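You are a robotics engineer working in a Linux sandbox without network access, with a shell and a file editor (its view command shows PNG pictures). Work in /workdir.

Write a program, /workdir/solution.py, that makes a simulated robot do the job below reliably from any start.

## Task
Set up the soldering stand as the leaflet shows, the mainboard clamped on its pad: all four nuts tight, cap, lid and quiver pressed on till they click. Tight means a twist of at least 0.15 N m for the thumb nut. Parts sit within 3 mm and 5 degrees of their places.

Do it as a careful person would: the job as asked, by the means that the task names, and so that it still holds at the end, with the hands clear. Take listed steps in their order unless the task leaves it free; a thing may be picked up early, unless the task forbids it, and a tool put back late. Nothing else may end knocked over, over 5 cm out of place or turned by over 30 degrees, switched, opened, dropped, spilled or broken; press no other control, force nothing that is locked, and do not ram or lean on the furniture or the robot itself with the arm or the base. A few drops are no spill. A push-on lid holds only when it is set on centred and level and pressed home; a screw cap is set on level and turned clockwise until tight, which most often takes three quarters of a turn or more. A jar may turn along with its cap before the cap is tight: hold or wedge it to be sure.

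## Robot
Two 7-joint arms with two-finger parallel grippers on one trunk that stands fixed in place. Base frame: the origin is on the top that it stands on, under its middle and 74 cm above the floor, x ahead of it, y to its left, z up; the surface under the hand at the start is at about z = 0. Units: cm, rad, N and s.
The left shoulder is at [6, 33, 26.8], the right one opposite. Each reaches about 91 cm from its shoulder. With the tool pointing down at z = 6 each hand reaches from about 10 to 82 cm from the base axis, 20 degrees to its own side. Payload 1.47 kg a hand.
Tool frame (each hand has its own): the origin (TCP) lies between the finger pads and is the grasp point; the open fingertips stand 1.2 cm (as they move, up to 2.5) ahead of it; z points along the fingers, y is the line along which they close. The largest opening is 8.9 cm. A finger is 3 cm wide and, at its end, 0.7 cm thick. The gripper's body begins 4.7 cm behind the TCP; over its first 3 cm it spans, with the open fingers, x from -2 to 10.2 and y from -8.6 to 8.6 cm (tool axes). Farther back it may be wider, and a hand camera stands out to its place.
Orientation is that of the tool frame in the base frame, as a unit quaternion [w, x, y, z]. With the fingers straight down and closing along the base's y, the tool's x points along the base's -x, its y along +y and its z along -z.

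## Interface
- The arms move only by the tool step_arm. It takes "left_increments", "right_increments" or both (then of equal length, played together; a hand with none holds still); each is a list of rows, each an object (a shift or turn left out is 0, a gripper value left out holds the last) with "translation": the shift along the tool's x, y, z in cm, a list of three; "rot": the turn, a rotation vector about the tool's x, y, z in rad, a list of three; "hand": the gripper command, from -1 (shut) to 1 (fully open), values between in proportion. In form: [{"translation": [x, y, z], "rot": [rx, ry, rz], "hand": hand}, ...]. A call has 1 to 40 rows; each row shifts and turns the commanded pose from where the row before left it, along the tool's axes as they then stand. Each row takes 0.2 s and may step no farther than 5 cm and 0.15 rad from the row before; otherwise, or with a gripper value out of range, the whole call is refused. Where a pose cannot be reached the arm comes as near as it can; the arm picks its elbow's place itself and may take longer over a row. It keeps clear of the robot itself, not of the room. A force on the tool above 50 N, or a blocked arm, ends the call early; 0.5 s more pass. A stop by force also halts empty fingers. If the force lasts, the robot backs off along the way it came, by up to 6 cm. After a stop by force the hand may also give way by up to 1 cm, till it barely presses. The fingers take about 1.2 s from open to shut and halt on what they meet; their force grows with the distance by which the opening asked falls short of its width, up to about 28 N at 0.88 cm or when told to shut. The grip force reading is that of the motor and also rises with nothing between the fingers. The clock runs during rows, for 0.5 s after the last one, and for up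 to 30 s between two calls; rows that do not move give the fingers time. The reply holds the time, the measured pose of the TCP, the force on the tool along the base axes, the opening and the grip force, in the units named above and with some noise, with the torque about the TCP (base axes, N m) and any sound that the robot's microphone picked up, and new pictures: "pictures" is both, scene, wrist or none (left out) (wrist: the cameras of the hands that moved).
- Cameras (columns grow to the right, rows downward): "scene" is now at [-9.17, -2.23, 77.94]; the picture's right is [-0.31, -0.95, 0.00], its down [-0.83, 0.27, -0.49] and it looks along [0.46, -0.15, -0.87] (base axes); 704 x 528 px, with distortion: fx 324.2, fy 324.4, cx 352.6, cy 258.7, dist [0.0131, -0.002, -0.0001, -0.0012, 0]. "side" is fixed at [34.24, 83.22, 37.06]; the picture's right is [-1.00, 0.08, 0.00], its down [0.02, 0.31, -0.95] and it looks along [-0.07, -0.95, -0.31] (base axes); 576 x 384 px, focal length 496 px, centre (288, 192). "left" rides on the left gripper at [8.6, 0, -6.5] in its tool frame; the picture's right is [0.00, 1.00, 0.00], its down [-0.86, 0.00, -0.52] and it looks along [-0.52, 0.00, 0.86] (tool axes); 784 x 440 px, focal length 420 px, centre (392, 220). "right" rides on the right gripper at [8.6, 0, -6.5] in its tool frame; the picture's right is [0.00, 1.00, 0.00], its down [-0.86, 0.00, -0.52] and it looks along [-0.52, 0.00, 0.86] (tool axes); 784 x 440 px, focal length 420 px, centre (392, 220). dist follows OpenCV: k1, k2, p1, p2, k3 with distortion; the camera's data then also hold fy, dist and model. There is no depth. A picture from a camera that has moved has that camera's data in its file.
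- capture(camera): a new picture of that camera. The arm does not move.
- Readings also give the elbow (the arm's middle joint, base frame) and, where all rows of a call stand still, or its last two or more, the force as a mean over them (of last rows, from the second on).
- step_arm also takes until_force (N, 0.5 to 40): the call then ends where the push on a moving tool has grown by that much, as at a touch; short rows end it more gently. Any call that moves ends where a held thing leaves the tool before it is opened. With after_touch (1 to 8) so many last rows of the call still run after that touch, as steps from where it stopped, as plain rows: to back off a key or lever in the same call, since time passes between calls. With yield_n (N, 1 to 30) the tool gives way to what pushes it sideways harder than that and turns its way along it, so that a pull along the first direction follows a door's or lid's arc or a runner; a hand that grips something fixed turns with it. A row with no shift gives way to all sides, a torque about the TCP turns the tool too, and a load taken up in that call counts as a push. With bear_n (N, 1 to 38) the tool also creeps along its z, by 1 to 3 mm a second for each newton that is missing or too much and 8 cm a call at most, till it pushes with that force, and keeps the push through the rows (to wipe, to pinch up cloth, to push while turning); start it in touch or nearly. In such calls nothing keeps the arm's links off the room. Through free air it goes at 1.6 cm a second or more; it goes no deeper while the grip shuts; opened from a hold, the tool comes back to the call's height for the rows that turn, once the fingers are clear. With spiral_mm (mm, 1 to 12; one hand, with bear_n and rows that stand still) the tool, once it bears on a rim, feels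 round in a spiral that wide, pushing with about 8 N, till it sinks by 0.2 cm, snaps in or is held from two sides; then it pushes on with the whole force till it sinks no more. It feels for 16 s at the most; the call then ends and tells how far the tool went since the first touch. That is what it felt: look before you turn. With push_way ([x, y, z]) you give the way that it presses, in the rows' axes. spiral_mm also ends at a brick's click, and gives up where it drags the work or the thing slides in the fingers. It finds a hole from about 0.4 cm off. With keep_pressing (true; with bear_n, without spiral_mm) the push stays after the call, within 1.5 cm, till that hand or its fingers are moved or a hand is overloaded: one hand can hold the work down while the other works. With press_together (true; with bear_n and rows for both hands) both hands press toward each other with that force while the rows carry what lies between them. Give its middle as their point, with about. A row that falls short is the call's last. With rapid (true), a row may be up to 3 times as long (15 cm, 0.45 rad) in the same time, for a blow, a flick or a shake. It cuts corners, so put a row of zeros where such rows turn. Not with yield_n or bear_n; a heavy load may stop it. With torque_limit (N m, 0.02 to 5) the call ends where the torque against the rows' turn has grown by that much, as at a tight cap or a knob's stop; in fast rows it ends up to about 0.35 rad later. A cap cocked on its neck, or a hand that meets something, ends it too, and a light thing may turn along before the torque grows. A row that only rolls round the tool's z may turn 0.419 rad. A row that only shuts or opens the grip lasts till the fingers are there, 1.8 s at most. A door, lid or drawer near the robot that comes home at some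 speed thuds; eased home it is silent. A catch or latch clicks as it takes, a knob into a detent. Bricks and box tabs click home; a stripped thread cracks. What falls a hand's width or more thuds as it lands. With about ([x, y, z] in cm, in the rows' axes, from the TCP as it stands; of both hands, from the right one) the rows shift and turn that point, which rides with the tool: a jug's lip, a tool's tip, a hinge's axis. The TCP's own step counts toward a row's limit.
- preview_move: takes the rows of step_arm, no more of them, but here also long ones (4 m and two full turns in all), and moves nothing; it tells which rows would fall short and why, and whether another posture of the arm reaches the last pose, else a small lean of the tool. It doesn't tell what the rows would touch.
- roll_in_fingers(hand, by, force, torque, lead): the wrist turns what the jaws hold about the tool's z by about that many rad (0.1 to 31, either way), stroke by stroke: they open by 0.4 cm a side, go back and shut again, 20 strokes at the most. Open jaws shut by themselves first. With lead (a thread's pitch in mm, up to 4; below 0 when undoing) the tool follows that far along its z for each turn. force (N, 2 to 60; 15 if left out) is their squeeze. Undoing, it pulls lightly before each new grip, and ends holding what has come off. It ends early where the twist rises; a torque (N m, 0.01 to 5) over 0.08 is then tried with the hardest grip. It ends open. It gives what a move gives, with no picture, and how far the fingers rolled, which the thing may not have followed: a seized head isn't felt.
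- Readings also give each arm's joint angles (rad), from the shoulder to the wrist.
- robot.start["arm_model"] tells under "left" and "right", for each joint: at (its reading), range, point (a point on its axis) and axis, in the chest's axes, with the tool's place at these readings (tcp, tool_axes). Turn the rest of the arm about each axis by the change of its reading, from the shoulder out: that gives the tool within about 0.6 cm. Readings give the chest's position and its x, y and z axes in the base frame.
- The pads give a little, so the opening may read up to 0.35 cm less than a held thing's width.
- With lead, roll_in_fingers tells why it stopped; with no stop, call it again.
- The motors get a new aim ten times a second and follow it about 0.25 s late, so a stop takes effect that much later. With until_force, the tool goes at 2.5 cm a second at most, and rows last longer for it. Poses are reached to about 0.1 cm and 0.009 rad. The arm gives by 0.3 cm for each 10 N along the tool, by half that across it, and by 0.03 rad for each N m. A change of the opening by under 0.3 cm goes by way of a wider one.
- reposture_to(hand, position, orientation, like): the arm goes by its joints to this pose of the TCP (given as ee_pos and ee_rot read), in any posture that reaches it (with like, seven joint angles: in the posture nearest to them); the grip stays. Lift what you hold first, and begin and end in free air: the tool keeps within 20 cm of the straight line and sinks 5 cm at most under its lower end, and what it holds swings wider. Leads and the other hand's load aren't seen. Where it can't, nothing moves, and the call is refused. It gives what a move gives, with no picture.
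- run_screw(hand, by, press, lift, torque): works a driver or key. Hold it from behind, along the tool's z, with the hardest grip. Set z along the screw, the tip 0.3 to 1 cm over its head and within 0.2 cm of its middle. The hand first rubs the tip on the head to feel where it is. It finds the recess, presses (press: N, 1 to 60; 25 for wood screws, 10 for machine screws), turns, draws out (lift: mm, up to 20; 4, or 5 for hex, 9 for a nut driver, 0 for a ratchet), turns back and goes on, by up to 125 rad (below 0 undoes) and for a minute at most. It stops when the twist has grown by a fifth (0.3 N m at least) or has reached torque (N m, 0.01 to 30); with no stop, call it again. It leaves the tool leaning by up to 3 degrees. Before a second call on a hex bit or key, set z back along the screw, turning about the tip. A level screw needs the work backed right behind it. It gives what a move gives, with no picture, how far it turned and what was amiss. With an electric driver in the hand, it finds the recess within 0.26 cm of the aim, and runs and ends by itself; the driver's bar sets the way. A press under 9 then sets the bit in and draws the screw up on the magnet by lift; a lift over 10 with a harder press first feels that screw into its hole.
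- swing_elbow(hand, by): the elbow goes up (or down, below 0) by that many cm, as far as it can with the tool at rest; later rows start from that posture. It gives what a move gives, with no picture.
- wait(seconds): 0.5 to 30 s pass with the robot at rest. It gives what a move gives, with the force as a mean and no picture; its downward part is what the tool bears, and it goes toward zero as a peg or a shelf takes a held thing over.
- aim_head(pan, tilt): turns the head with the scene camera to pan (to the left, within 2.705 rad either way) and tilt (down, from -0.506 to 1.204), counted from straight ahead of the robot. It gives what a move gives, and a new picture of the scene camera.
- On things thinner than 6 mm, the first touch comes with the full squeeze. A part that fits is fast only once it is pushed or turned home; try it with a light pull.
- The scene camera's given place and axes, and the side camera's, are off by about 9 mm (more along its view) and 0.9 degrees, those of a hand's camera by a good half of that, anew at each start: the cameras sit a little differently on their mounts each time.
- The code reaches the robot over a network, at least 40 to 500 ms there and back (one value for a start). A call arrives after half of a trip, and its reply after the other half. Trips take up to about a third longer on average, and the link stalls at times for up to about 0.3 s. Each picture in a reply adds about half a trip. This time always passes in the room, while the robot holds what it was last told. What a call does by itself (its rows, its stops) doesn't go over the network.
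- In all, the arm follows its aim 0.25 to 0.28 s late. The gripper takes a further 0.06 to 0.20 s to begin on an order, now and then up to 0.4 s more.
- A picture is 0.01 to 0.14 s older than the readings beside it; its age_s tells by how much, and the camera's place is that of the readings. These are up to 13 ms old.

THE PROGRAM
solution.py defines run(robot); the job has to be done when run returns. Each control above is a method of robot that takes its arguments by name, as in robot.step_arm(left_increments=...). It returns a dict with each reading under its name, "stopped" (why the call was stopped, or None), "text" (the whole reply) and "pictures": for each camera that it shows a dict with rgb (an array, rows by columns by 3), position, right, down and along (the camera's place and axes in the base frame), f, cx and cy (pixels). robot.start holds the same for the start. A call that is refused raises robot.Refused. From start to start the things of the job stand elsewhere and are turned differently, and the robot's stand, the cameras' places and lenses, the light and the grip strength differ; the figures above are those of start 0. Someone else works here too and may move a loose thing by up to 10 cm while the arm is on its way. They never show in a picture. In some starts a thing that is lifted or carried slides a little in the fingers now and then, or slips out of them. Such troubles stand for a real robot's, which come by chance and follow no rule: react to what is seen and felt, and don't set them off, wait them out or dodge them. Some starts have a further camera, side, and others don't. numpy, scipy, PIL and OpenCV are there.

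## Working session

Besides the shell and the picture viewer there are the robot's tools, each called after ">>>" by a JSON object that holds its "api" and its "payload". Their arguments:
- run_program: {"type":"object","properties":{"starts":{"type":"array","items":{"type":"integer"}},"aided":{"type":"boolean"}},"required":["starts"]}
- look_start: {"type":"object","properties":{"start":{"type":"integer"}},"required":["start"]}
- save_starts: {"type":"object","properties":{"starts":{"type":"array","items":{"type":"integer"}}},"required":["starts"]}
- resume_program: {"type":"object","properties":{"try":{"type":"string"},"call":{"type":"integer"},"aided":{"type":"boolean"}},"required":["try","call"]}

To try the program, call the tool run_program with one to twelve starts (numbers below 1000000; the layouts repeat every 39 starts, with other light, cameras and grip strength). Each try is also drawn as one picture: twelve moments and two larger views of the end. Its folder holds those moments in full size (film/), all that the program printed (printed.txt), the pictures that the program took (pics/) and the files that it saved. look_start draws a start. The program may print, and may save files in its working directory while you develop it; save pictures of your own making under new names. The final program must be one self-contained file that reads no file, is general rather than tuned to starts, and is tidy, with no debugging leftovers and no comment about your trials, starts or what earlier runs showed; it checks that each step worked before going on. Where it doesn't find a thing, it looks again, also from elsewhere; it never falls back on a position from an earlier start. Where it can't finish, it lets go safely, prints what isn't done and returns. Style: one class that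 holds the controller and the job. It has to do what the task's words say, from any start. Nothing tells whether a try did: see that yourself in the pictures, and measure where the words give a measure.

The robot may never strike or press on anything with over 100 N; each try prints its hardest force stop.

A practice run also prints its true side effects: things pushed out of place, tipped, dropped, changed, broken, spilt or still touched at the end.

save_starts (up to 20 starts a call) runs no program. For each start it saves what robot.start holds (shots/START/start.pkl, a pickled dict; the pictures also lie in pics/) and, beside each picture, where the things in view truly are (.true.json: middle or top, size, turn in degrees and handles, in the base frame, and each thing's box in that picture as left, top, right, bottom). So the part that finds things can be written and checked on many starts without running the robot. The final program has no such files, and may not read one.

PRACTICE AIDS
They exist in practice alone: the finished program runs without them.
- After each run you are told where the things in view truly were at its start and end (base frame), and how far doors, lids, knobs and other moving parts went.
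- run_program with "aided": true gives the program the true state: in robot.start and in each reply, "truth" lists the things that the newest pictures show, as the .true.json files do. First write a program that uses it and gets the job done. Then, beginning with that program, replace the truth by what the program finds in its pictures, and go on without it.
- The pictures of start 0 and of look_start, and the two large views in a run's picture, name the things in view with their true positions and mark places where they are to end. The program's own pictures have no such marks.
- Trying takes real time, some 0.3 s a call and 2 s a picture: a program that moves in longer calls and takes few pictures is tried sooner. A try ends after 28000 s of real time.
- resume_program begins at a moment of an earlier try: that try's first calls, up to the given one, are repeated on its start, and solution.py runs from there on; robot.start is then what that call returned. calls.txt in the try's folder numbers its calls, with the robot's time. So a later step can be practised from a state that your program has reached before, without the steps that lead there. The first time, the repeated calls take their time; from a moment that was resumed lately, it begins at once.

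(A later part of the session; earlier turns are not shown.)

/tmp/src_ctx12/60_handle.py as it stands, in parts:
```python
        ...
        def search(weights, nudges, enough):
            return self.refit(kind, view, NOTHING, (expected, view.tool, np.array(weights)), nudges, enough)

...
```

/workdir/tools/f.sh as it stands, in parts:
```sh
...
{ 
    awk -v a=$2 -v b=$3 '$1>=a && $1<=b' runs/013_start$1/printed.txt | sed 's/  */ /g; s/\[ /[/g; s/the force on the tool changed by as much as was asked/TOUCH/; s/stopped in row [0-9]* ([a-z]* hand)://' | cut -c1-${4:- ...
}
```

>>> {"api": "run_program", "payload": {"starts": [218,197,199,202,213,215,223,208,216,203,220,227]}}

```text
start 218: the program ran to its end; ended at 1993 s after 583 calls; force stops 0; side effects: none; picture: runs/025_start218/film.png
truly, at the start (base frame, cm): soldering stand base middle [25.4, -1.5, 2.4], turned 178.0 degrees; small heat pad middle [24.7, 38.7, 0.8], turned -66.0 degrees; customer mainboard middle [27.6, 20.7, 1.5], turned -90.0 degrees; black spacer middle [39.3, 10.5, 0.5], turned -142.0 degrees; black spacer middle [48.9, 41.5, 0.5], turned 55.0 degrees; black spacer middle [45.9, 11.2, 0.5], turned 68.0 degrees; black spacer middle [25.5, 27.5, 1.0], turned -23.0 degrees; clamp bar middle [44.2, 25.5, 1.6], turned 0.0 degrees; clamp bar middle [48.8, 25.5, 1.6], turned 0.0 degrees; large solder reel middle [30.9, -24.8, 1.9], turned 13.0 degrees; sealed rosin tin middle [21.8, -20.7, 1.1], turned -24.0 degrees; brass wool pot middle [46.4, -22.1, 1.9], turned 123.0 degrees; tip wiper middle [45.2, -12.5, 0.7], turned 102.0 degrees; cordless iron middle [36.7, -37.3, 2.1], turned -90.0 degrees; thumb nut middle [19.0, 30.4, 0.7], turned -106.0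 degrees; thumb nut middle [19.5, 14.2, 0.7], turned 125.0 degrees
truly, at the end (base frame, cm): soldering stand base middle [25.3, -1.4, 2.4], turned 178.0 degrees; small heat pad middle [26.8, -1.5, 1.5], turned -2.0 degrees; customer mainboard middle [26.7, -1.6, 2.0], turned 179.0 degrees; black spacer middle [29.4, -5.6, 1.5], turned -167.0 degrees; black spacer middle [24.1, 2.5, 1.5], turned -36.0 degrees; black spacer middle [29.8, 2.4, 1.5], turned 65.0 degrees; black spacer middle [23.8, -5.4, 1.5], turned -78.0 degrees; clamp bar middle [24.0, -1.4, 2.3], turned -3.0 degrees; clamp bar middle [29.6, -1.7, 2.3], turned -3.0 degrees; large solder reel middle [36.1, -5.0, 2.4], turned 42.0 degrees; sealed rosin tin middle [36.4, 1.9, 1.9], turned 110.0 degrees; brass wool pot middle [18.4, -4.6, 2.4], turned -162.0 degrees; tip wiper middle [18.5, 2.8, 1.7], turned -1.0 degrees; cordless iron middle [13.0, -0.5, 10.7], turned -175.0 degrees; thumb nut middle [29.7, 2.4, 3.2], turned 122.0 degrees; thumb nut middle [23.9, -5.4, 3.2], turned -7.0 degrees

start 197: the program ran to its end; ended at 2019 s after 637 calls; force stops 0; side effects: none; picture: runs/025_start197/film.png
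truly, at the start (base frame, cm): soldering stand base middle [28.3, -17.0, 2.4], turned -90.0 degrees; small heat pad middle [15.3, 22.8, 0.8], turned -88.0 degrees; customer mainboard middle [11.9, 5.4, 1.5], turned -93.0 degrees; black spacer middle [14.6, -15.4, 0.5], turned -134.0 degrees; black spacer middle [48.0, 17.2, 0.5], turned -95.0 degrees; black spacer middle [44.1, -13.3, 0.5], turned 81.0 degrees; black spacer middle [38.8, -10.7, 0.5], turned -24.0 degrees; clamp bar middle [28.8, 9.4, 1.6], turned -3.0 degrees; clamp bar middle [33.4, 9.1, 1.6], turned -3.0 degrees; large solder reel middle [27.8, -64.4, 1.4], turned 68.0 degrees; sealed rosin tin middle [44.0, -38.4, 1.4], turned 66.0 degrees; brass wool pot middle [28.5, -42.9, 1.9], turned 177.0 degrees; tip wiper middle [17.8, -35.2, 1.1], turned -170.0 degrees; cordless iron middle [31.7, -52.3, 2.1], turned -90.0 degrees; thumb nut middle [40.2, 11.8, 0.7], turned 165.0 degrees; thumb nut middle [32.9, 23.2, 0.7], turned 20.0 degrees
truly, at the end (base frame, cm): soldering stand base middle [28.3, -17.0, 2.4], turned -90.0 degrees; small heat pad middle [28.3, -15.5, 1.5], turned -90.0 degrees; customer mainboard middle [28.2, -15.4, 2.0], turned -88.0 degrees; black spacer middle [24.2, -18.3, 1.5], turned -159.0 degrees; black spacer middle [24.3, -12.6, 1.5], turned -140.0 degrees; black spacer middle [32.3, -12.7, 1.5], turned -34.0 degrees; black spacer middle [32.4, -18.3, 1.5], turned -36.0 degrees; clamp bar middle [28.4, -18.2, 2.3], turned -90.0 degrees; clamp bar middle [28.3, -12.7, 2.3], turned -89.0 degrees; large solder reel middle [31.6, -5.9, 2.4], turned 168.0 degrees; sealed rosin tin middle [24.5, -5.9, 1.9], turned -106.0 degrees; brass wool pot middle [31.7, -23.7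, 2.4], turned -117.0 degrees; tip wiper middle [24.3, -24.0, 1.7], turned -89.0 degrees; cordless iron middle [27.7, -29.2, 10.7], turned -96.0 degrees; thumb nut middle [32.3, -12.7, 3.2], turned 115.0 degrees; thumb nut middle [24.3, -12.7, 3.2], turned -61.0 degrees

start 199: the program ran to its end; ended at 2039 s after 593 calls; force stops 0; side effects: none; picture: runs/025_start199/film.png
truly, at the start (base frame, cm): soldering stand base middle [29.8, -27.3, 2.4], turned -95.0 degrees; small heat pad middle [44.3, 12.3, 0.9], turned -140.0 degrees; customer mainboard middle [22.6, -4.3, 1.5], turned -90.0 degrees; black spacer middle [17.8, -16.7, 0.5], turned 138.0 degrees; black spacer middle [43.8, -16.8, 0.5], turned -123.0 degrees; black spacer middle [42.9, -24.3, 0.5], turned -137.0 degrees; black spacer middle [44.7, -41.0, 0.5], turned -15.0 degrees; clamp bar middle [39.2, 0.5, 1.6], turned 0.0 degrees; clamp bar middle [43.8, 0.5, 1.6], turned 0.0 degrees; large solder reel middle [18.9, -50.2, 1.9], turned 165.0 degrees; sealed rosin tin middle [30.8, -49.7, 1.4], turned -171.0 degrees; brass wool pot middle [55.5, -56.0, 1.4], turned 22.0 degrees; tip wiper middle [31.0, -70.2, 0.7], turned -41.0 degrees; cordless iron middle [31.7, -62.3, 2.1], turned -90.0 degrees; thumb nut middle [31.8, 1.0, 1.2], turned -23.0 degrees; thumb nut middle [38.6, -8.1, 1.2], turned -7.0 degrees
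truly, at the end (base frame, cm): soldering stand base middle [29.8, -27.2, 2.4], turned -96.0 degrees; small heat pad middle [29.9, -25.7, 1.5], turned -95.0 degrees; customer mainboard middle [30.0, -25.7, 2.0], turned -95.0 degrees; black spacer middle [26.2, -22.6, 1.5], turned 147.0 degrees; black spacer middle [25.6, -28.1, 1.5], turned 108.0 degrees; black spacer middle [34.2, -23.3, 1.5], turned 177.0 degrees; black spacer middle [33.6, -28.9, 1.5], turned 160.0 degrees; clamp bar middle [30.2, -22.9, 2.3], turned -96.0 degrees; clamp bar middle [29.7, -28.5, 2.3], turned -96.0 degrees; large solder reel middle [34.0, -16.6, 2.4], turned -119.0 degrees; sealed rosin tin middle [27.0, -15.9, 1.9], turned -98.0 degrees; brass wool pot middle [32.6, -34.3, 2.4], turned 71.0 degrees; tip wiper middle [25.1, -33.9, 1.7], turned 85.0 degrees; cordless iron middle [28.1, -39.3, 10.7], turned -104.0 degrees; thumb nut middle [25.7, -28.1, 3.2], turned -70.0 degrees; thumb nut middle [34.2, -23.3, 3.2], turned -48.0 degrees

start 202: the program ran to its end; ended at 1744 s after 533 calls; force stops 0; side effects: none; picture: runs/025_start202/film.png
truly, at the start (base frame, cm): soldering stand base middle [29.5, -22.3, 2.4], turned 0.0 degrees; small heat pad middle [43.9, 18.1, 0.5], turned 108.0 degrees; customer mainboard middle [27.6, -4.3, 1.5], turned -90.0 degrees; black spacer middle [33.8, -12.0, 0.5], turned -56.0 degrees; black spacer middle [60.0, 0.0, 0.5], turned 7.0 degrees; black spacer middle [29.7, 4.3, 1.0], turned 127.0 degrees; black spacer middle [26.1, -34.8, 0.5], turned -18.0 degrees; clamp bar middle [44.2, 0.5, 1.6], turned 0.0 degrees; clamp bar middle [48.8, 0.5, 1.6], turned 0.0 degrees; large solder reel middle [38.8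, -55.0, 1.9], turned 76.0 degrees; sealed rosin tin middle [31.2, -68.5, 0.9], turned -150.0 degrees; brass wool pot middle [42.1, -72.7, 1.4], turned -94.0 degrees; tip wiper middle [36.5, -47.0, 1.2], turned -53.0 degrees; cordless iron middle [34.7, -61.8, 2.1], turned -89.0 degrees; thumb nut middle [55.7, -2.6, 0.7], turned 178.0 degrees; thumb nut middle [49.0, -15.6, 0.7], turned -102.0 degrees
truly, at the end (base frame, cm): soldering stand base middle [29.5, -22.3, 2.4], turned 0.0 degrees; small heat pad middle [28.0, -22.3, 1.5], turned 180.0 degrees; customer mainboard middle [28.1, -22.3, 2.0], turned 0.0 degrees; black spacer middle [25.2, -18.3, 1.5], turned -69.0 degrees; black spacer middle [30.8, -18.3, 1.5], turned 94.0 degrees; black spacer middle [25.3, -26.3, 1.5], turned -6.0 degrees; clamp bar middle [25.3, -22.4, 2.3], turned 0.0 degrees; clamp bar middle [30.9, -22.3, 2.3], turned 0.0 degrees; large solder reel middle [18.5, -19.1, 2.4], turned 154.0 degrees; sealed rosin tin middle [18.6, -26.0, 1.9], turned -67.0 degrees; brass wool pot middle [36.3, -19.0, 2.4], turned -16.0 degrees; tip wiper middle [36.5, -26.3, 1.7], turned 0.0 degrees; cordless iron middle [41.8, -22.8, 10.8], turned -5.0 degrees; thumb nut middle [30.8, -26.3, 3.2], turned 73.0 degrees; thumb nut middle [25.2, -18.3, 3.2], turned 119.0 degrees; thumb nut middle [30.8, -18.3, 3.2], turned 116.0 degrees

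start 213: the program ran to its end; ended at 2036 s after 669 calls; force stops 0; side effects: none; picture: runs/025_start213/film.png
truly, at the start (base frame, cm): soldering stand base middle [22.2, -16.2, 2.4], turned -88.0 degrees; small heat pad middle [37.4, -2.6, 0.5], turned -178.0 degrees; customer mainboard middle [12.1, 11.0, 1.5], turned -98.0 degrees; black spacer middle [9.4, -12.7, 0.5], turned -107.0 degrees; black spacer middle [32.9, -19.1, 0.5], turned 167.0 degrees; black spacer middle [34.2, 5.5, 1.0], turned 79.0 degrees; black spacer middle [9.0, 19.3, 1.0], turned -162.0 degrees; clamp bar middle [29.2, 13.6, 1.6], turned -8.0 degrees; clamp bar middle [33.8, 13.0, 1.6], turned -8.0 degrees; large solder reel middle [36.3, -31.5, 1.4], turned -56.0 degrees; sealed rosin tin middle [16.1, -37.5, 1.4], turned 91.0 degrees; brass wool pot middle [32.3, -45.4, 1.9], turned 14.0 degrees; tip wiper middle [34.2, -24.2, 0.7], turned -4.0 degrees; cordless iron middle [26.7, -52.3, 2.1], turned -90.0 degrees; thumb nut middle [49.6, 10.1, 0.7], turned 15.0 degrees; thumb nut middle [35.6, -14.9, 0.7], turned -98.0 degrees
truly, at the end (base frame, cm): soldering stand base middle [22.2, -16.1, 2.4], turned -88.0 degrees; small heat pad middle [22.1, -14.7, 1.5], turned 92.0 degrees; customer mainboard middle [22.1, -14.7, 2.0], turned -88.0 degrees; black spacer middle [26.1, -11.7, 1.5], turned -95.0 degrees; black spacer middle [18.1, -17.5, 1.5], turned -169.0 degrees; black spacer middle [26.2, -17.4, 1.5], turned 34.0 degrees; black spacer middle [18.0, -12.0, 1.5], turned 100.0 degrees; clamp bar middle [22.0, -11.9, 2.3], turned -88.0 degrees; clamp bar middle [22.2, -17.5, 2.3], turned -88.0 degrees; large solder reel middle [25.1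, -5.0, 2.4], turned 61.0 degrees; sealed rosin tin middle [18.0, -5.3, 1.9], turned 179.0 degrees; brass wool pot middle [25.7, -22.8, 2.4], turned 67.0 degrees; tip wiper middle [18.4, -23.3, 1.7], turned 92.0 degrees; cordless iron middle [21.9, -28.3, 10.7], turned -95.0 degrees; thumb nut middle [18.0, -11.9, 3.2], turned -77.0 degrees; thumb nut middle [26.0, -11.7, 3.2], turned -140.0 degrees

start 215: the program ran to its end; ended at 809 s after 250 calls; force stops 0; side effects: none; picture: runs/025_start215/film.png
truly, at the start (base frame, cm): soldering stand base middle [28.3, -37.0, 2.4], turned -90.0 degrees; small heat pad middle [18.1, 2.7, 0.8], turned -32.0 degrees; customer mainboard middle [22.3, -14.7, 1.5], turned -90.0 degrees; black spacer middle [16.1, -39.2, 0.5], turned -104.0 degrees; black spacer middle [44.1, -39.2, 0.5], turned 119.0 degrees; black spacer middle [28.1, 5.0, 0.5], turned 95.0 degrees; black spacer middle [15.4, -33.2, 0.5], turned 96.0 degrees; clamp bar middle [38.9, -9.9, 1.6], turned 0.0 degrees; clamp bar middle [43.5, -9.9, 1.6], turned 0.0 degrees; large solder reel middle [45.6, -63.9, 1.4], turned 50.0 degrees; sealed rosin tin middle [29.6, -70.8, 1.4], turned 83.0 degrees; brass wool pot middle [10.8, -67.9, 1.9], turned 94.0 degrees; tip wiper middle [42.4, -46.2, 0.7], turned -23.0 degrees; cordless iron middle [19.2, -76.0, 2.1], turned -100.0 degrees; thumb nut middle [39.3, -25.1, 0.7], turned 34.0 degrees; thumb nut middle [50.7, -7.0, 0.7], turned 64.0 degrees
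truly, at the end (base frame, cm): soldering stand base middle [28.3, -37.0, 2.4], turned -90.0 degrees; small heat pad middle [28.3, -35.5, 1.5], turned 90.0 degrees; customer mainboard middle [28.3, -35.6, 2.0], turned -90.0 degrees; black spacer middle [32.3, -32.7, 1.5], turned -66.0 degrees; black spacer middle [24.3, -32.7, 1.5], turned -78.0 degrees; black spacer middle [24.3, -38.3, 1.5], turned -6.0 degrees; black spacer middle [14.3, -32.9, 0.5], turned 84.0 degrees; clamp bar middle [38.9, -9.9, 1.6], turned 0.0 degrees; clamp bar middle [43.5, -9.9, 1.6], turned 0.0 degrees; large solder reel middle [45.6, -63.9, 1.4], turned 50.0 degrees; sealed rosin tin middle [29.6, -70.8, 1.4], turned 83.0 degrees; brass wool pot middle [10.8, -67.9, 1.9], turned 94.0 degrees; tip wiper middle [42.4, -46.2, 0.7], turned -23.0 degrees; cordless iron middle [19.2, -76.0, 2.1], turned -100.0 degrees; thumb nut middle [39.3, -25.1, 0.7], turned 34.0 degrees; thumb nut middle [50.7, -7.0, 0.7], turned 64.0 degrees

start 223: the program ran to its end; ended at 1396 s after 482 calls; force stops 0; side effects: none; picture: runs/025_start223/film.png
truly, at the start (base frame, cm): soldering stand base middle [23.3, -22.0, 2.4], turned -90.0 degrees; small heat pad middle [37.5, 18.9, 0.8], turned 43.0 degrees; customer mainboard middle [17.6, 0.7, 1.5], turned -88.0 degrees; black spacer middle [20.4, 6.4, 1.0], turned 171.0 degrees; black spacer middle [37.7, -7.1, 0.5], turned -92.0 degrees; black spacer middle [24.1, -5.0, 0.7], turned -7.0 degrees; black spacer middle [39.7, -3.8, 0.8], turned -65.0 degrees; clamp bar middle [34.0, 6.1, 1.6], turned 2.0 degrees; clamp bar middle [38.6, 6.3, 1.6], turned 2.0 degrees; large solder reel middle [28.8, -64.6, 1.7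], turned 97.0 degrees; sealed rosin tin middle [14.4, -45.9, 1.4], turned -93.0 degrees; brass wool pot middle [5.3, -17.4, 1.4], turned 138.0 degrees; tip wiper middle [36.2, -15.1, 0.7], turned 99.0 degrees; cordless iron middle [26.8, -59.6, 2.1], turned -88.0 degrees; thumb nut middle [46.6, 2.9, 0.7], turned -84.0 degrees; thumb nut middle [2.9, -11.0, 0.7], turned -170.0 degrees
truly, at the end (base frame, cm): soldering stand base middle [23.3, -22.0, 2.4], turned -90.0 degrees; small heat pad middle [23.2, -20.4, 1.5], turned -90.0 degrees; customer mainboard middle [23.2, -20.3, 2.0], turned -89.0 degrees; black spacer middle [19.3, -23.3, 1.5], turned 134.0 degrees; black spacer middle [19.2, -17.6, 1.5], turned -113.0 degrees; black spacer middle [27.3, -17.7, 1.5], turned 98.0 degrees; black spacer middle [27.2, -23.3, 1.5], turned -134.0 degrees; clamp bar middle [23.3, -23.3, 2.3], turned -90.0 degrees; clamp bar middle [23.3, -17.7, 2.3], turned -90.0 degrees; large solder reel middle [28.8, -64.6, 1.7], turned 97.0 degrees; sealed rosin tin middle [14.4, -45.9, 1.4], turned -93.0 degrees; brass wool pot middle [5.3, -17.4, 1.4], turned 138.0 degrees; tip wiper middle [36.2, -15.1, 0.7], turned 99.0 degrees; cordless iron middle [26.8, -59.6, 2.1], turned -88.0 degrees; thumb nut middle [27.2, -17.7, 3.2], turned -152.0 degrees; thumb nut middle [49.1, 21.0, 0.7], turned 145.0 degrees

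start 208: the program ran to its end; ended at 1513 s after 509 calls; force stops 0; side effects: none; picture: runs/025_start208/film.png
truly, at the start (base frame, cm): soldering stand base middle [33.3, -2.0, 2.4], turned -90.0 degrees; small heat pad middle [29.9, 39.6, 0.8], turned -120.0 degrees; customer mainboard middle [27.6, 20.7, 1.5], turned -90.0 degrees; black spacer middle [52.6, 23.7, 0.7], turned 86.0 degrees; black spacer middle [49.0, 1.4, 0.5], turned -21.0 degrees; black spacer middle [49.3, 6.1, 0.5], turned -126.0 degrees; black spacer middle [44.8, 39.3, 0.5], turned 85.0 degrees; clamp bar middle [44.2, 25.5, 1.6], turned 0.0 degrees; clamp bar middle [48.8, 25.5, 1.6], turned 0.0 degrees; large solder reel middle [20.3, -14.2, 1.4], turned -158.0 degrees; sealed rosin tin middle [22.5, -30.7, 1.4], turned 172.0 degrees; brass wool pot middle [32.8, -27.6, 1.9], turned -49.0 degrees; tip wiper middle [48.0, -10.2, 0.7], turned 7.0 degrees; cordless iron middle [32.6, -40.4, 2.1], turned -104.0 degrees; thumb nut middle [12.8, 1.8, 0.7], turned -99.0 degrees; thumb nut middle [49.2, 11.8, 0.7], turned -86.0 degrees
truly, at the end (base frame, cm): soldering stand base middle [32.4, -1.5, 2.4], turned -91.0 degrees; small heat pad middle [32.5, -0.1, 1.5], turned 89.0 degrees; customer mainboard middle [32.5, -0.1, 2.0], turned -90.0 degrees; black spacer middle [36.4, -2.9, 1.5], turned -63.0 degrees; black spacer middle [36.6, 2.7, 1.5], turned 88.0 degrees; black spacer middle [28.4, -2.7, 1.5], turned -34.0 degrees; black spacer middle [28.5, 2.8, 1.5], turned 5.0 degrees; clamp bar middle [32.5, -2.8, 2.3], turned 89.0 degrees; clamp bar middle [32.5, 2.8, 2.3], turned 89.0 degrees; large solder reel middle [20.3, -14.2, 1.4], turned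 -158.0 degrees; sealed rosin tin middle [22.5, -30.7, 1.4], turned 172.0 degrees; brass wool pot middle [32.8, -27.6, 1.9], turned -49.0 degrees; tip wiper middle [48.0, -10.2, 0.7], turned 7.0 degrees; cordless iron middle [32.6, -40.4, 2.1], turned -104.0 degrees; thumb nut middle [12.7, 1.7, 0.7], turned -85.0 degrees; thumb nut middle [28.5, 2.9, 3.2], turned -18.0 degrees

start 216: the program ran to its end; ended at 1935 s after 607 calls; force stops 0; side effects: none; picture: runs/025_start216/film.png
truly, at the start (base frame, cm): soldering stand base middle [31.9, 8.1, 2.4], turned 91.0 degrees; small heat pad middle [21.5, 45.2, 0.9], turned -10.0 degrees; customer mainboard middle [27.6, 30.7, 1.5], turned -90.0 degrees; black spacer middle [45.9, 14.6, 0.5], turned -39.0 degrees; black spacer middle [20.7, 37.0, 0.5], turned 21.0 degrees; black spacer middle [5.1, 19.1, 0.5], turned -8.0 degrees; black spacer middle [13.3, 13.6, 0.5], turned -18.0 degrees; clamp bar middle [44.2, 35.5, 1.6], turned 0.0 degrees; clamp bar middle [48.8, 35.5, 1.6], turned 0.0 degrees; large solder reel middle [45.3, -2.6, 1.4], turned 75.0 degrees; sealed rosin tin middle [52.5, -17.4, 0.9], turned 89.0 degrees; brass wool pot middle [29.7, -14.8, 1.9], turned 119.0 degrees; tip wiper middle [34.9, -37.5, 0.7], turned -77.0 degrees; cordless iron middle [34.2, -28.7, 2.1], turned -88.0 degrees; thumb nut middle [30.4, 47.8, 0.7], turned 179.0 degrees; thumb nut middle [34.6, 27.1, 1.2], turned 71.0 degrees
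truly, at the end (base frame, cm): soldering stand base middle [31.9, 8.1, 2.4], turned 91.0 degrees; small heat pad middle [31.9, 6.6, 1.5], turned -89.0 degrees; customer mainboard middle [31.9, 6.6, 2.0], turned 92.0 degrees; black spacer middle [27.8, 9.3, 1.5], turned 71.0 degrees; black spacer middle [35.9, 9.5, 1.5], turned -35.0 degrees; black spacer middle [35.9, 3.9, 1.5], turned 19.0 degrees; black spacer middle [28.0, 3.7, 1.5], turned -40.0 degrees; clamp bar middle [32.0, 3.7, 2.3], turned -89.0 degrees; clamp bar middle [31.8, 9.5, 2.3], turned -89.0 degrees; large solder reel middle [28.9, -2.9, 2.4], turned 69.0 degrees; sealed rosin tin middle [36.0, -2.7, 1.9], turned -123.0 degrees; brass wool pot middle [28.4, 14.8, 2.4], turned 142.0 degrees; tip wiper middle [35.7, 15.1, 1.7], turned 91.0 degrees; cordless iron middle [32.2, 20.3, 10.7], turned 97.0 degrees; thumb nut middle [28.0, 3.7, 3.2], turned 32.0 degrees; thumb nut middle [27.8, 9.3, 3.2], turned 6.0 degrees

start 203: the program ran to its end; ended at 1888 s after 574 calls; force stops 0; side effects: none; picture: runs/025_start203/film.png
truly, at the start (base frame, cm): soldering stand base middle [35.9, -25.6, 2.4], turned -86.0 degrees; small heat pad middle [36.6, 4.6, 1.0], turned -112.0 degrees; customer mainboard middle [27.6, -4.3, 1.5], turned -90.0 degrees; black spacer middle [40.7, -3.8, 1.0], turned -87.0 degrees; black spacer middle [12.5, 5.1, 0.5], turned -2.0 degrees; black spacer middle [46.3, -17.4, 0.5], turned 126.0 degrees; black spacer middle [42.6, 14.2, 0.5], turned -51.0 degrees; clamp bar middle [44.2, 0.5, 1.6], turned 0.0 degrees; clamp bar middle [48.8, 0.5, 1.6], turned 0.0 degrees; large solder reel middle [39.4, -50.0, 1.9], turned 90.0 degrees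; brass wool pot middle [47.7, -69.6, 1.4], turned -42.0 degrees; tip wiper middle [22.1, -50.4, 1.2], turned 116.0 degrees; cordless iron middle [35.2, -62.0, 2.1], turned -89.0 degrees; thumb nut middle [20.6, 16.2, 0.7], turned -21.0 degrees; thumb nut middle [49.4, -10.5, 1.0], turned -172.0 degrees; thumb nut middle [47.0, 18.3, 0.7], turned 146.0 degrees
truly, at the end (base frame, cm): soldering stand base middle [35.9, -25.6, 2.4], turned -86.0 degrees; small heat pad middle [35.8, -24.1, 1.5], turned -86.0 degrees; customer mainboard middle [35.7, -24.1, 2.0], turned -85.0 degrees; black spacer middle [31.6, -21.5, 1.5], turned 87.0 degrees; clamp bar middle [35.7, -21.3, 2.3], turned -85.0 degrees; clamp bar middle [36.1, -26.9, 2.3], turned -86.0 degrees; large solder reel middle [38.5, -14.4, 2.4], turned 150.0 degrees; sealed rosin tin middle [31.5, -14.9, 1.9], turned -169.0 degrees; brass wool pot middle [39.8, -32.1, 2.4], turned 4.0 degrees; tip wiper middle [32.4, -32.9, 1.7], turned 94.0 degrees; cordless iron middle [36.1, -37.8, 10.7], turned -92.0 degrees; thumb nut middle [32.0, -27.1, 3.2], turned -93.0 degrees; thumb nut middle [40.0, -26.6, 3.2], turned 114.0 degrees; thumb nut middle [31.7, -21.5, 3.2], turned 8.0 degrees; thumb nut middle [39.6, -21.0, 3.2], turned -138.0 degrees; reel cap middle [38.4, -14.4, 4.7], turned -155.0 degrees

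start 220: the program ran to its end; ended at 2186 s after 725 calls; force stops 0; side effects: none; picture: runs/025_start220/film.png
truly, at the start (base frame, cm): soldering stand base middle [28.9, -6.1, 2.4], turned 10.0 degrees; small heat pad middle [42.7, 34.8, 0.8], turned 46.0 degrees; customer mainboard middle [22.8, 17.3, 1.5], turned -91.0 degrees; black spacer middle [35.8, 6.2, 0.5], turned 39.0 degrees; black spacer middle [43.5, 9.7, 0.5], turned 113.0 degrees; black spacer middle [14.3, 22.4, 0.5], turned 13.0 degrees; black spacer middle [15.3, 11.8, 0.5], turned -11.0 degrees; clamp bar middle [39.5, 21.8, 1.6], turned -1.0 degrees; clamp bar middle [44.1, 21.7, 1.6], turned -1.0 degrees; large solder reel middle [17.4, -28.2, 1.8], turned -156.0 degrees; sealed rosin tin middle [35.2, -29.2, 1.4], turned 44.0 degrees; brass wool pot middle [43.3, -25.5, 1.9], turned -27.0 degrees; tip wiper middle [54.8, -35.0, 0.7], turned 40.0 degrees; cordless iron middle [31.7, -42.3, 2.0], turned -90.0 degrees; thumb nut middle [29.2, 11.0, 1.0], turned 2.0 degrees; thumb nut middle [24.5, 29.9, 1.2], turned -56.0 degrees
truly, at the end (base frame, cm): soldering stand base middle [28.9, -5.9, 2.4], turned 10.0 degrees; small heat pad middle [27.4, -6.2, 1.5], turned 10.0 degrees; customer mainboard middle [27.5, -6.2, 2.0], turned 11.0 degrees; black spacer middle [29.5, -1.8, 1.5], turned 28.0 degrees; black spacer middle [30.8, -9.6, 1.5], turned -137.0 degrees; black spacer middle [25.3, -10.6, 1.5], turned 23.0 degrees; black spacer middle [23.9, -2.7, 1.5], turned -43.0 degrees; clamp bar middle [24.6, -6.7, 2.3], turned 10.0 degrees; clamp bar middle [30.1, -5.7, 2.3], turned 10.0 degrees; large solder reel middle [17.5, -4.7, 2.4], turned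 -35.0 degrees; sealed rosin tin middle [18.7, -11.5, 1.9], turned 92.0 degrees; brass wool pot middle [35.0, -1.3, 2.4], turned -132.0 degrees; tip wiper middle [36.5, -8.7, 1.7], turned -170.0 degrees; cordless iron middle [41.0, -4.3, 10.7], turned 16.0 degrees; thumb nut middle [30.9, -9.6, 3.2], turned -95.0 degrees; thumb nut middle [25.4, -10.6, 3.2], turned -123.0 degrees

start 227: the program ran to its end; ended at 2023 s after 663 calls; force stops 0; side effects: none; picture: runs/025_start227/film.png
truly, at the start (base frame, cm): soldering stand base middle [33.3, -32.0, 2.4], turned -90.0 degrees; small heat pad middle [21.0, 4.3, 0.8], turned 175.0 degrees; customer mainboard middle [27.5, -9.3, 1.5], turned -90.0 degrees; black spacer middle [51.9, 2.9, 0.8], turned 41.0 degrees; black spacer middle [32.2, -15.3, 0.7], turned -175.0 degrees; black spacer middle [46.5, 9.6, 0.5], turned -120.0 degrees; black spacer middle [23.3, -20.6, 0.5], turned 14.0 degrees; clamp bar middle [44.2, -4.5, 1.6], turned 0.0 degrees; clamp bar middle [48.8, -4.5, 1.6], turned 0.0 degrees; large solder reel middle [41.3, -51.8, 1.9], turned -87.0 degrees; sealed rosin tin middle [38.3, -78.1, 0.9], turned 129.0 degrees; brass wool pot middle [16.6, -50.5, 1.8], turned -142.0 degrees; tip wiper middle [46.6, -41.4, 0.7], turned 102.0 degrees; cordless iron middle [31.7, -65.8, 2.1], turned -87.0 degrees; thumb nut middle [45.8, -25.4, 0.7], turned 62.0 degrees; thumb nut middle [16.2, -23.7, 0.7], turned -4.0 degrees
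truly, at the end (base frame, cm): soldering stand base middle [33.3, -32.0, 2.4], turned -90.0 degrees; small heat pad middle [33.3, -30.5, 1.5], turned -90.0 degrees; customer mainboard middle [33.1, -30.4, 2.0], turned -87.0 degrees; black spacer middle [37.3, -33.2, 1.5], turned 114.0 degrees; black spacer middle [29.3, -33.3, 1.5], turned -138.0 degrees; black spacer middle [37.3, -27.6, 1.5], turned -139.0 degrees; black spacer middle [29.3, -27.6, 1.5], turned 44.0 degrees; clamp bar middle [33.3, -27.7, 2.3], turned -91.0 degrees; clamp bar middle [33.2, -33.3, 2.3], turned -90.0 degrees; large solder reel middle [36.5, -20.9, 2.4], turned -44.0 degrees; sealed rosin tin middle [29.5, -21.0, 1.9], turned -146.0 degrees; brass wool pot middle [36.6, -38.9, 2.4], turned -6.0 degrees; tip wiper middle [29.2, -39.0, 1.7], turned 90.0 degrees; cordless iron middle [32.7, -44.1, 10.7], turned -99.0 degrees; thumb nut middle [37.3, -27.7, 3.2], turned 9.0 degrees; thumb nut middle [37.3, -33.3, 3.2], turned -77.0 degrees
```

```bash
cd /workdir; cat > tools/ov.py <<'EOF'
import sys,re,glob
for f in sorted(glob.glob(f'/workdir/runs/{sys.argv[1]}_*/printed.txt')):
  T=open(f).read().split('\n');out=[];cur=None
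  for l in T:
    m=re.search(r'===== (\w+)',l)
    if m: cur=[m.group(1),0,0,[]];out.append(cur);continue
    if cur is None: continue
    if ' plan ' in l: cur[1 if 'direct' in l else 2]+=1
    if 'rolled' in l: cur.append(l.split('rolled ')[1].split()[0][:4]+('T' if 'twist' in l else ''))
    if 'pressed' in l: cur[3].append(l.split()[-1][:4])
    for k in('pulled','FELL','FAILED','CAP','leant'):
      if k in l: cur[3].append(k)
    if ' examine' in l and cur[0]=='inspect':
        v=[float(x) for x in re.findall(r'-?\d+\.\d*',l.split('examine')[1])]
        if max(map(abs,v[:3]))>.2 or v[3]>3 or v[4]<.5: cur[3].append(l.split('examine ')[1].replace('  ',' '))
  for c in out:
    if len(c)>4 and not c[-1].endswith('T'): c[3]+=c[-3:]
  print(f.split('start')[1].split('/')[0],' '.join(f"{c[0]}:{'d'*c[1]}{'D'*c[2]}{'('+','.join(c[3][-6:])+')' if c[3] else ''}" for c in out if c[1]!=1 or c[2] or (c[3] and c[3]!=['snap'])),[l[:30] for l in T if l.startswith(('Not done','The stand'))])
EOF
python3 tools/ov.py 025; grep -h ODD runs/025_*/printed.txt | sed 's/^[0-9.]* #[0-9]* ODD //;s/row [0-9]*//;s/[0-9.]\+ N/N/' | cut -c1-130 | sort | uniq -c | sort -rn | head -12
```

```text
197 0:dD 15:dD 16:dd inspect: ['The stand is set up.']
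199 11:dDDD inspect:(iron [-0.12 0.04 0.31] 0.3 0.75) ['The stand is set up.']
202 17:d(None,snap) inspect:(iron [0.21 0.04 0.01] 2.0 0.71) ['The stand is set up.']
203 9:dD 11:dD inspect:(iron [-0.06 0.02 0.23] 0.2 0.75) ['The stand is set up.']
208 2:dD 9:ddD 10:dddddddd(FELL,FAILED) ['Not done: nut, nut, tin, reel,']
213 10:dD 15:dd 17:dD(snap) inspect: ['The stand is set up.']
215 4:dD 5:DDDDDDDD(FAILED) ['Not done: spacer, bar, bar, nu']
216 3:dd 18:dDD(snap) inspect:(iron [-0.27 -0.31 0.03] 2.0 0.67) ['The stand is set up.']
218 8:dD 18:dD inspect: ['The stand is set up.']
220 9:dD 10:dD 11:dD 13:dD 17:d(None,snap) 18:dDD inspect: ['The stand is set up.']
223 3:dD 10:DDDDDDDD(FAILED) ['Not done: nut, nut, tin, reel,']
227 2:dd(FELL) 4:dD 11:dD 17:d(None,snap) 18:dD 19:d(FAILED) inspect:(quiver [-0.06 -0.23 0.09] 4.5 0.63) ['The stand is set up.']
      3 step_arm approach<travel<hover_over<s None right hand out of reach, approached as far as the arm can:  (row 3: the arm would meet 
      1 step_arm lower<lift<attempt<fill<_fil None right hand out of reach, approached as far as the arm can:  (row 4: the arm would meet 
      1 step_arm lower<lift<attempt<fill<_fil None left hand out of reach, approached as far as the arm can:  (row 4: the arm would meet t
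      1 step_arm lower<go<sheathe<bring_in<at None heard: pop
      1 step_arm lower<close_on<seize<attempt None right hand out of reach, approached as far as the arm can:  (row 3: the arm would meet 
      1 step_arm lower<close_on<seize<attempt None right hand out of reach, approached as far as the arm can:  (row 2: the arm would meet 
      1 step_arm lower<close_on<seize<attempt None right hand out of reach, approached as far as the arm can:  (row 1: the arm would meet 
      1 step_arm lower<close_on<seize<attempt None left hand out of reach, approached as far as the arm can:  (row 1: the arm would meet t
      1 step_arm look<line_up<bring_in<attemp stopped in  (right hand): the held thing left the tool; the commanded pose is now the measur
      1 step_arm let_go<seize<attempt<fill<_f None right hand out of reach, approached as far as the arm can:  (row 1: the arm would meet 
      1 step_arm let_go<finish<attempt<fill<_ None right hand out of reach, approached as far as the arm can:  (row 1: the arm would meet 
      1 step_arm approach<travel<hover_over<s None left hand out of reach, approached as far as the arm can:  (row 3: the arm would meet t
```

```bash
cd /workdir; sed -n '/===== 5 /,$p' runs/025_start215/printed.txt | grep -v "POSTURE\|#[0-9]*     " | cut -c1-165 | head -44
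```

```text
386.2 #173 ===== 5 spacer
407.1 #181 locate spacer [ 15.19 -33.13   0.06] 0 0.78
407.1 #181 plan spacer right detour 6.03 [-1.42  0.    2.9 ] lean 60 slants [60, 60] to [34.  5.  0.] 0 
436.1 #186 ODD step_arm approach<travel<hover_over<s None right hand out of reach, approached as far as the arm can: row 3 (row 3: the arm would meet the robot's bod
436.1 #186 follow spacer [-0.06  0.02  0.  ] 0.0 0.67
437.5 #187 ODD step_arm lower<close_on<seize<attempt None right hand out of reach, approached as far as the arm can: row 3 (row 3: the arm would meet the robot's bod
452.7 #192 ODD step_arm let_go<seize<attempt<fill<_f None right hand out of reach, approached as far as the arm can: row 1 (row 1: the arm would meet the robot's bod
470.9 #200 locate spacer [ 14.36 -32.99   0.13] 0 0.69
470.9 #200 plan spacer
519.6 #208 locate spacer [ 14.35 -33.     0.05] 1 0.69
519.6 #208 plan spacer
571.3 #216 locate spacer [ 14.41 -32.96  -0.  ] 1 0.73
571.3 #216 plan spacer
622.6 #224 locate spacer [ 14.38 -32.99  -0.1 ] 0 0.72
622.6 #224 plan spacer
674.0 #232 locate spacer [ 14.41 -32.91   0.09] 1 0.65
674.0 #232 plan spacer
724.9 #240 locate spacer [ 14.39 -32.97   0.08] 1 0.69
724.9 #240 plan spacer
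775.7 #248 locate spacer [ 14.36 -32.97   0.07] 0 0.69
775.7 #248 plan spacer
775.7 #248 FAILED 5 spacer 
Not done: spacer, bar, bar, nut, nut, nut, nut, tin, reel, cap, wiper, pot, lid, quiver, iron
808.8 #250 RESULT undone ['spacer', 'bar', 'bar', 'nut', 'nut', 'nut', 'nut', 'tin', 'reel', 'cap', 'wiper', 'pot', 'lid', 'quiver', 'iron']
                                                                                                                                                                     
```

```bash
cd /workdir; sed -n '/===== 9 /,$p' runs/025_start208/printed.txt | grep -v "POSTURE\|#[0-9]*     \|rolled" | cut -c1-150 | sed 's/^\([0-9]*\)\.[0-9] #[0-9]*/\1/' | head -64
```

```text
833 ===== 9 nut
855 locate nut [15.93 35.26  0.1 ] 1 0.72
855 plan nut left detour 2.46 [1.12 0.   2.85] lean 30 slants [30, 30] to [55. 41.  0.] 0 
867 ODD step_arm approach<travel<hover_over<s None left hand out of reach, approached as far as the arm can: row 3 (row 3: the arm would meet t
867 follow nut [-0.07 -0.09  0.  ] 0.0 0.86
869 ODD step_arm lower<close_on<seize<attempt None left hand out of reach, approached as far as the arm can: row 1 (row 1: the arm would meet t
883 hold nut [0.51 0.01 2.41] change [ 0.01  0.01 -0.  ] [ 0.004 -0.009 -0.002] 0.77
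885 ODD step_arm lower<lift<attempt<fill<_fil None left hand out of reach, approached as far as the arm can: row 4 (row 4: the arm would meet t
913 locate nut [12.96  1.78  0.03] 1 0.84
913 plan nut left direct 0.55 [0.   0.   2.81] lean 0 slants [0, 0] to [37.4  2.3  2.6] 0 
922 follow nut [-0.04  0.    0.  ] -0.0 0.71
930 hold nut [0.01 0.02 1.91] change [0.03 0.02 0.  ] [ 0.     0.009 -0.   ] 0.86
938 hold nut [0.   0.03 1.9 ] change [-0.    0.01 -0.01] [0.    0.008 0.   ] 0.85
938 follow base [-0.02 -0.04  0.03] -0.001 0.67
942    short [-0.01  0.01  0.61] [-0.5, 0.3, 0.2] d): the force on the tool changed by as much 
955    short [-0.03  0.03  0.13] [-0.3, 0.2, 0.1] d): it sank and bears again, or is held from 
960 hold nut [-0.    0.02  1.66] change [-0.01 -0.   -0.24] [-0.     0.023  0.   ] 0.86
960 follow base [-0.11  0.16 -0.02] 0.005 0.37
984 locate base [33.12 -1.79 -0.03] 0 0.84
998 locate nut [46.5  -5.55  0.08] 3 0.87
998 plan nut right direct 0.12 [0.   0.   2.81] lean 0 slants [0, 0] to [37.   2.6  2.6] 0 
1006 follow nut [0.01 0.02 0.  ] 0.0 0.89
1014 hold nut [-0.08 -0.    2.01] change [-0.04  0.   -0.  ] [-0.001 -0.007  0.   ] 0.88
1020 hold nut [-0.07 -0.    1.99] change [ 0.   -0.   -0.02] [ 0.    -0.008  0.   ] 0.88
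1020 follow base [-0.08 -0.06  0.01] 0.002 0.77
1024    short [0.03 0.01 0.65] [0.1, 0.6, -0.1] nd): the force on the tool changed by as muc 
1032    short [ 0.01 -0.02  0.61] [-0.2, 0.0, 0.5] nd): it sank and bears again, or is held fro 
1200 follow nut [ 0.02  0.08 -0.  ] 0.0 0.72
1200 ===== 10 nut
1218 locate nut [55.08 41.09  0.05] 1 0.79
1218 plan nut left direct 0.0 [0.   0.   2.81] lean 0 slants [0, 0] to [29.1 -3.2  2.6] 0 
1226 follow nut [0.03 0.02 0.  ] -0.0 0.69
1234 hold nut [-0.04  0.02  1.92] change [-0.02  0.02  0.  ] [ 0.     0.009 -0.   ] 0.83
1242 hold nut [-0.05  0.03  1.93] change [-0.    0.02  0.01] [ 0.001  0.012 -0.   ] 0.81
1242 follow base [0.13 0.01 0.08] -0.003 0.65
1246    short [ 0.03 -0.05  0.69] [-0.7, -1.1, -0.3] d): the force on the tool changed by as much 
1256    short [ 0.03 -0.1   0.23] [0.1, -0.1, 0.7] d): it sank and bears again, or is held from 
1260 FELL nut [29.4 -3.3  3.3] from 5.9
1275 locate nut [28.6  -2.73  3.14] 5 0.86
1275 plan nut right direct 0.35 [0.   0.   2.81] lean 0 slants [5, 0] to [29.2 -3.2  2.6] 0 
1283 follow nut [-0.1  0.  -0. ] -0.001 0.73
1290 hold nut [-0.06  0.    2.04] change [-0.02  0.01 -0.  ] [ 0.    -0.007  0.   ] 0.76
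1313 locate nut [28.46 -2.71  3.21] 2 0.89
1313 plan nut right direct 0.05 [0.   0.   2.81] lean 0 slants [2, 0] to [29.2 -3.2  2.6] 0 
1320 follow nut [ 0.01 -0.02  0.  ] 0.0 0.89
1328 hold nut [ 0.08 -0.    1.95] change [ 0.01 -0.    0.  ] [-0.     0.007 -0.   ] 0.87
1348 locate nut [28.48 -2.72  3.18] 1 0.89
1348 plan nut right direct 0.05 [0.   0.   2.81] lean 0 slants [1, 0] to [29.2 -3.2  2.6] 0 
1355 follow nut [-0.03 -0.02  0.  ] 0.0 0.89
1363 hold nut [-0.05  0.    1.94] change [-0.02  0.    0.  ] [-0.     0.003  0.   ] 0.87
1383 locate nut [28.46 -2.72  3.19] 2 0.9
1383 plan nut right direct 0.06 [0.   0.   2.81] lean 0 slants [2, 0] to [29.2 -3.2  2.6] 0 
1390 follow nut [0.01 0.   0.  ] 0.0 0.91
1397 hold nut [-0.02  0.    1.92] change [-0.06  0.    0.  ] [0.    0.004 0.   ] 0.87
1417 locate nut [28.5  -2.68  3.18] 2 0.91
1417 plan nut right direct 0.11 [0.   0.   2.81] lean 0 slants [2, 0] to [29.2 -3.2  2.6] 0 
1424 follow nut [-0.01 -0.03  0.  ] 0.0 0.86
1431 hold nut [-0.06  0.01  1.93] change [ 0.01  0.01 -0.  ] [ 0.001 -0.009 -0.   ] 0.88
1452 locate nut [28.5  -2.69  3.21] 1 0.9
1452 plan nut right direct 0.06 [0.   0.   2.81] lean 0 slants [1, 0] to [29.2 -3.2  2.6] 0 
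1459 follow nut [-0.01 -0.01 -0.  ] -0.0 0.82
1467 hold nut [-0.06  0.01  1.82] change [-0.    0.01 -0.  ] [ 0.    -0.007  0.   ] 0.87
1487 locate nut [28.48 -2.72  3.2 ] 1 0.9
1487 plan nut right direct 0.06 [0.   0.   2.81] lean 0 slants [1, 0] to [29.2 -3.2  2.6] 0 
```

```bash
cd /workdir; sed -n '/===== 10 /,$p' runs/025_start223/printed.txt | grep -v "POSTURE\|#[0-9]*     \|rolled" | cut -c1-150 | sed 's/^\([0-9]*\)\.[0-9] #[0-9]*/\1/' | head -14; echo;  sed -n '/===== 19 /,$p' runs/025_start227/printed.txt | grep -v "POSTURE\|#[0-9]*     [a-z]\|examine [bnt]" | cut -c1-130 | sed 's/^\([0-9]*\)\.[0-9] #[0-9]*/\1/' | head -44
```

```text
1037 ===== 10 nut
1054 locate nut [  2.86 -11.    -0.01] 1 0.86
1054 plan nut left detour 1.72 [-1.1   0.    2.66] lean 0 slants [0, 0] to [48. 15.  0.] 0 
1067 follow nut [0.02 0.04 0.  ] -0.0 0.72
1074 hold nut [-1.16 -0.01  1.81] change [-0.06 -0.01 -0.  ] [ 0.     0.002 -0.   ] 0.86
1105 locate nut [48.02 15.    0.03] 2 0.89
1105 plan nut left detour 0.0 [0.   0.   2.66] lean 0 slants [0, 0] to [47. 21.  0.] 0 
1115 follow nut [ 0.01 -0.01 -0.  ] -0.0 0.64
1122 hold nut [-0.14 -0.    1.81] change [-0.02 -0.    0.  ] [0.    0.006 0.   ] 0.75
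1148 locate nut [47.02 20.98  0.04] 1 0.87
1148 plan nut left detour 0.0 [0.   0.   2.66] lean 0 slants [0, 0] to [50. 14.  0.] 0 
1158 follow nut [-0.03  0.06  0.  ] -0.0 0.65
1165 hold nut [ 0.05 -0.02  1.76] change [ 0.02 -0.02  0.  ] [-0.     0.007  0.   ] 0.73
1191 locate nut [50.   13.97  0.04] 2 0.88

1822 ===== 19 iron
1834 locate base [ 33.23 -31.94   0.07] 0 0.74
1846 locate iron [ 40.26 -65.35   2.17] 91 0.75
1846 plan iron right direct 3.23 [-11.01   0.     4.57] lean 75 slants [16, 50] to [ 36.8 -44.1   3. ] 25 
1851 follow iron [ 0.06 -0.03 -0.  ] 0.0 0.78
1857 hold iron [-0.49 -0.02  1.81] change [-0.02 -0.02 -0.  ] [-0.     0.001 -0.   ] 0.76
1866 hold iron [-0.49 -0.03  1.8 ] change [ 0.   -0.01 -0.01] [0.001 0.003 0.003] 0.77
1866 follow base [0.01 0.03 0.02] -0.0 0.64
1867    sheathe 5.85 [-0.09 -0.09  0.01] 24.6 None 
1873    sheathe 4.35 [-0.04 -0.08  0.06] 4.9 None 
1875    sheathe 3.0 [-0.06 -0.09  0.02] 5.3 None 
1877    sheathe 1.7 [-0.06 -0.09  0.  ] 6.0 None 
1879 ODD step_arm lower<go<sheathe<bring_in<at None heard: pop
1879    sheathe 0.3 [-0.15 -0.05  0.06] 5.8 None pop
1886    sheathe 6.35 [-0.01 -0.17  0.1 ] 5.2 None 
1899 FAILED 19 iron popped
1899 ===== 18 quiver
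1913 locate quiver [ 36.24 -44.16   1.11] 0 0.81
1913 plan quiver right direct 0.04 [ 0.   -0.    4.72] lean 0 slants [0, 0] to [ 36.2 -44.1   1.1] 0 entered
1920 follow quiver [-0.04  0.   -0.  ] 0.009 0.72
1926 hold quiver [-0.01  0.    3.91] change [0. 0. 0.] [-0.    -0.001  0.004] 0.44
1928    pressed 12.0 [-0.04 -0.1   0.04] [0.5, -0.4, 1.3] nd): the force on the tool changed by as muc snap
1931 follow quiver [-0.06 -0.09  0.  ] 0.021 0.76
1931 ===== 19 iron
1942 locate base [ 33.24 -31.96   0.08] 0 0.74
1954 locate iron [ 23.86 -79.47   0.91] 90 0.73
1954 plan iron right direct 5.86 [-11.01   0.     5.17] lean 75 slants [15, 50] to [ 36.8 -44.2   3. ] 25 
1958 follow iron [-0.02  0.04 -0.  ] 0.002 0.82
1966 hold iron [-0.53 -0.02  2.32] change [-0.03 -0.02 -0.  ] [-0.     0.005 -0.001] 0.76
1974 hold iron [-0.53 -0.02  2.27] change [-0.   -0.   -0.05] [ 0.    -0.004  0.   ] 0.71
1974 follow base [0.02 0.06 0.02] 0.0 0.6
1976    sheathe 5.85 [-0.06 -0.11  0.07] 24.9 None 
1982    sheathe 4.35 [-0.09 -0.07  0.02] 3.0 None 
1984    sheathe 3.0 [-0.03 -0.08 -0.  ] 3.1 None 
1985    sheathe 1.7 [-0.05 -0.04 -0.05] 2.8 None 
1987    sheathe 0.3 [-0.04 -0.04  0.01] 2.9 None 
2006 examine iron [-0.19  0.07  0.36] 1.0 0.83
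2006 ===== inspect
2019 examine mainboard [-0.15  0.03  0.05] 2.3 0.78
2019 examine reel [ 0.01 -0.01  0.05] 1.2 0.89
2019 examine cap [-0.05 -0.06  0.05] 0.2 0.89
2019 examine wiper [-0.07  0.02  0.05] 0.2 0.91
2019 examine pot [-0.   -0.12 -0.06] 0.7 0.63
2019 examine lid [-0.01 -0.08  0.01] 0.3 0.72
```

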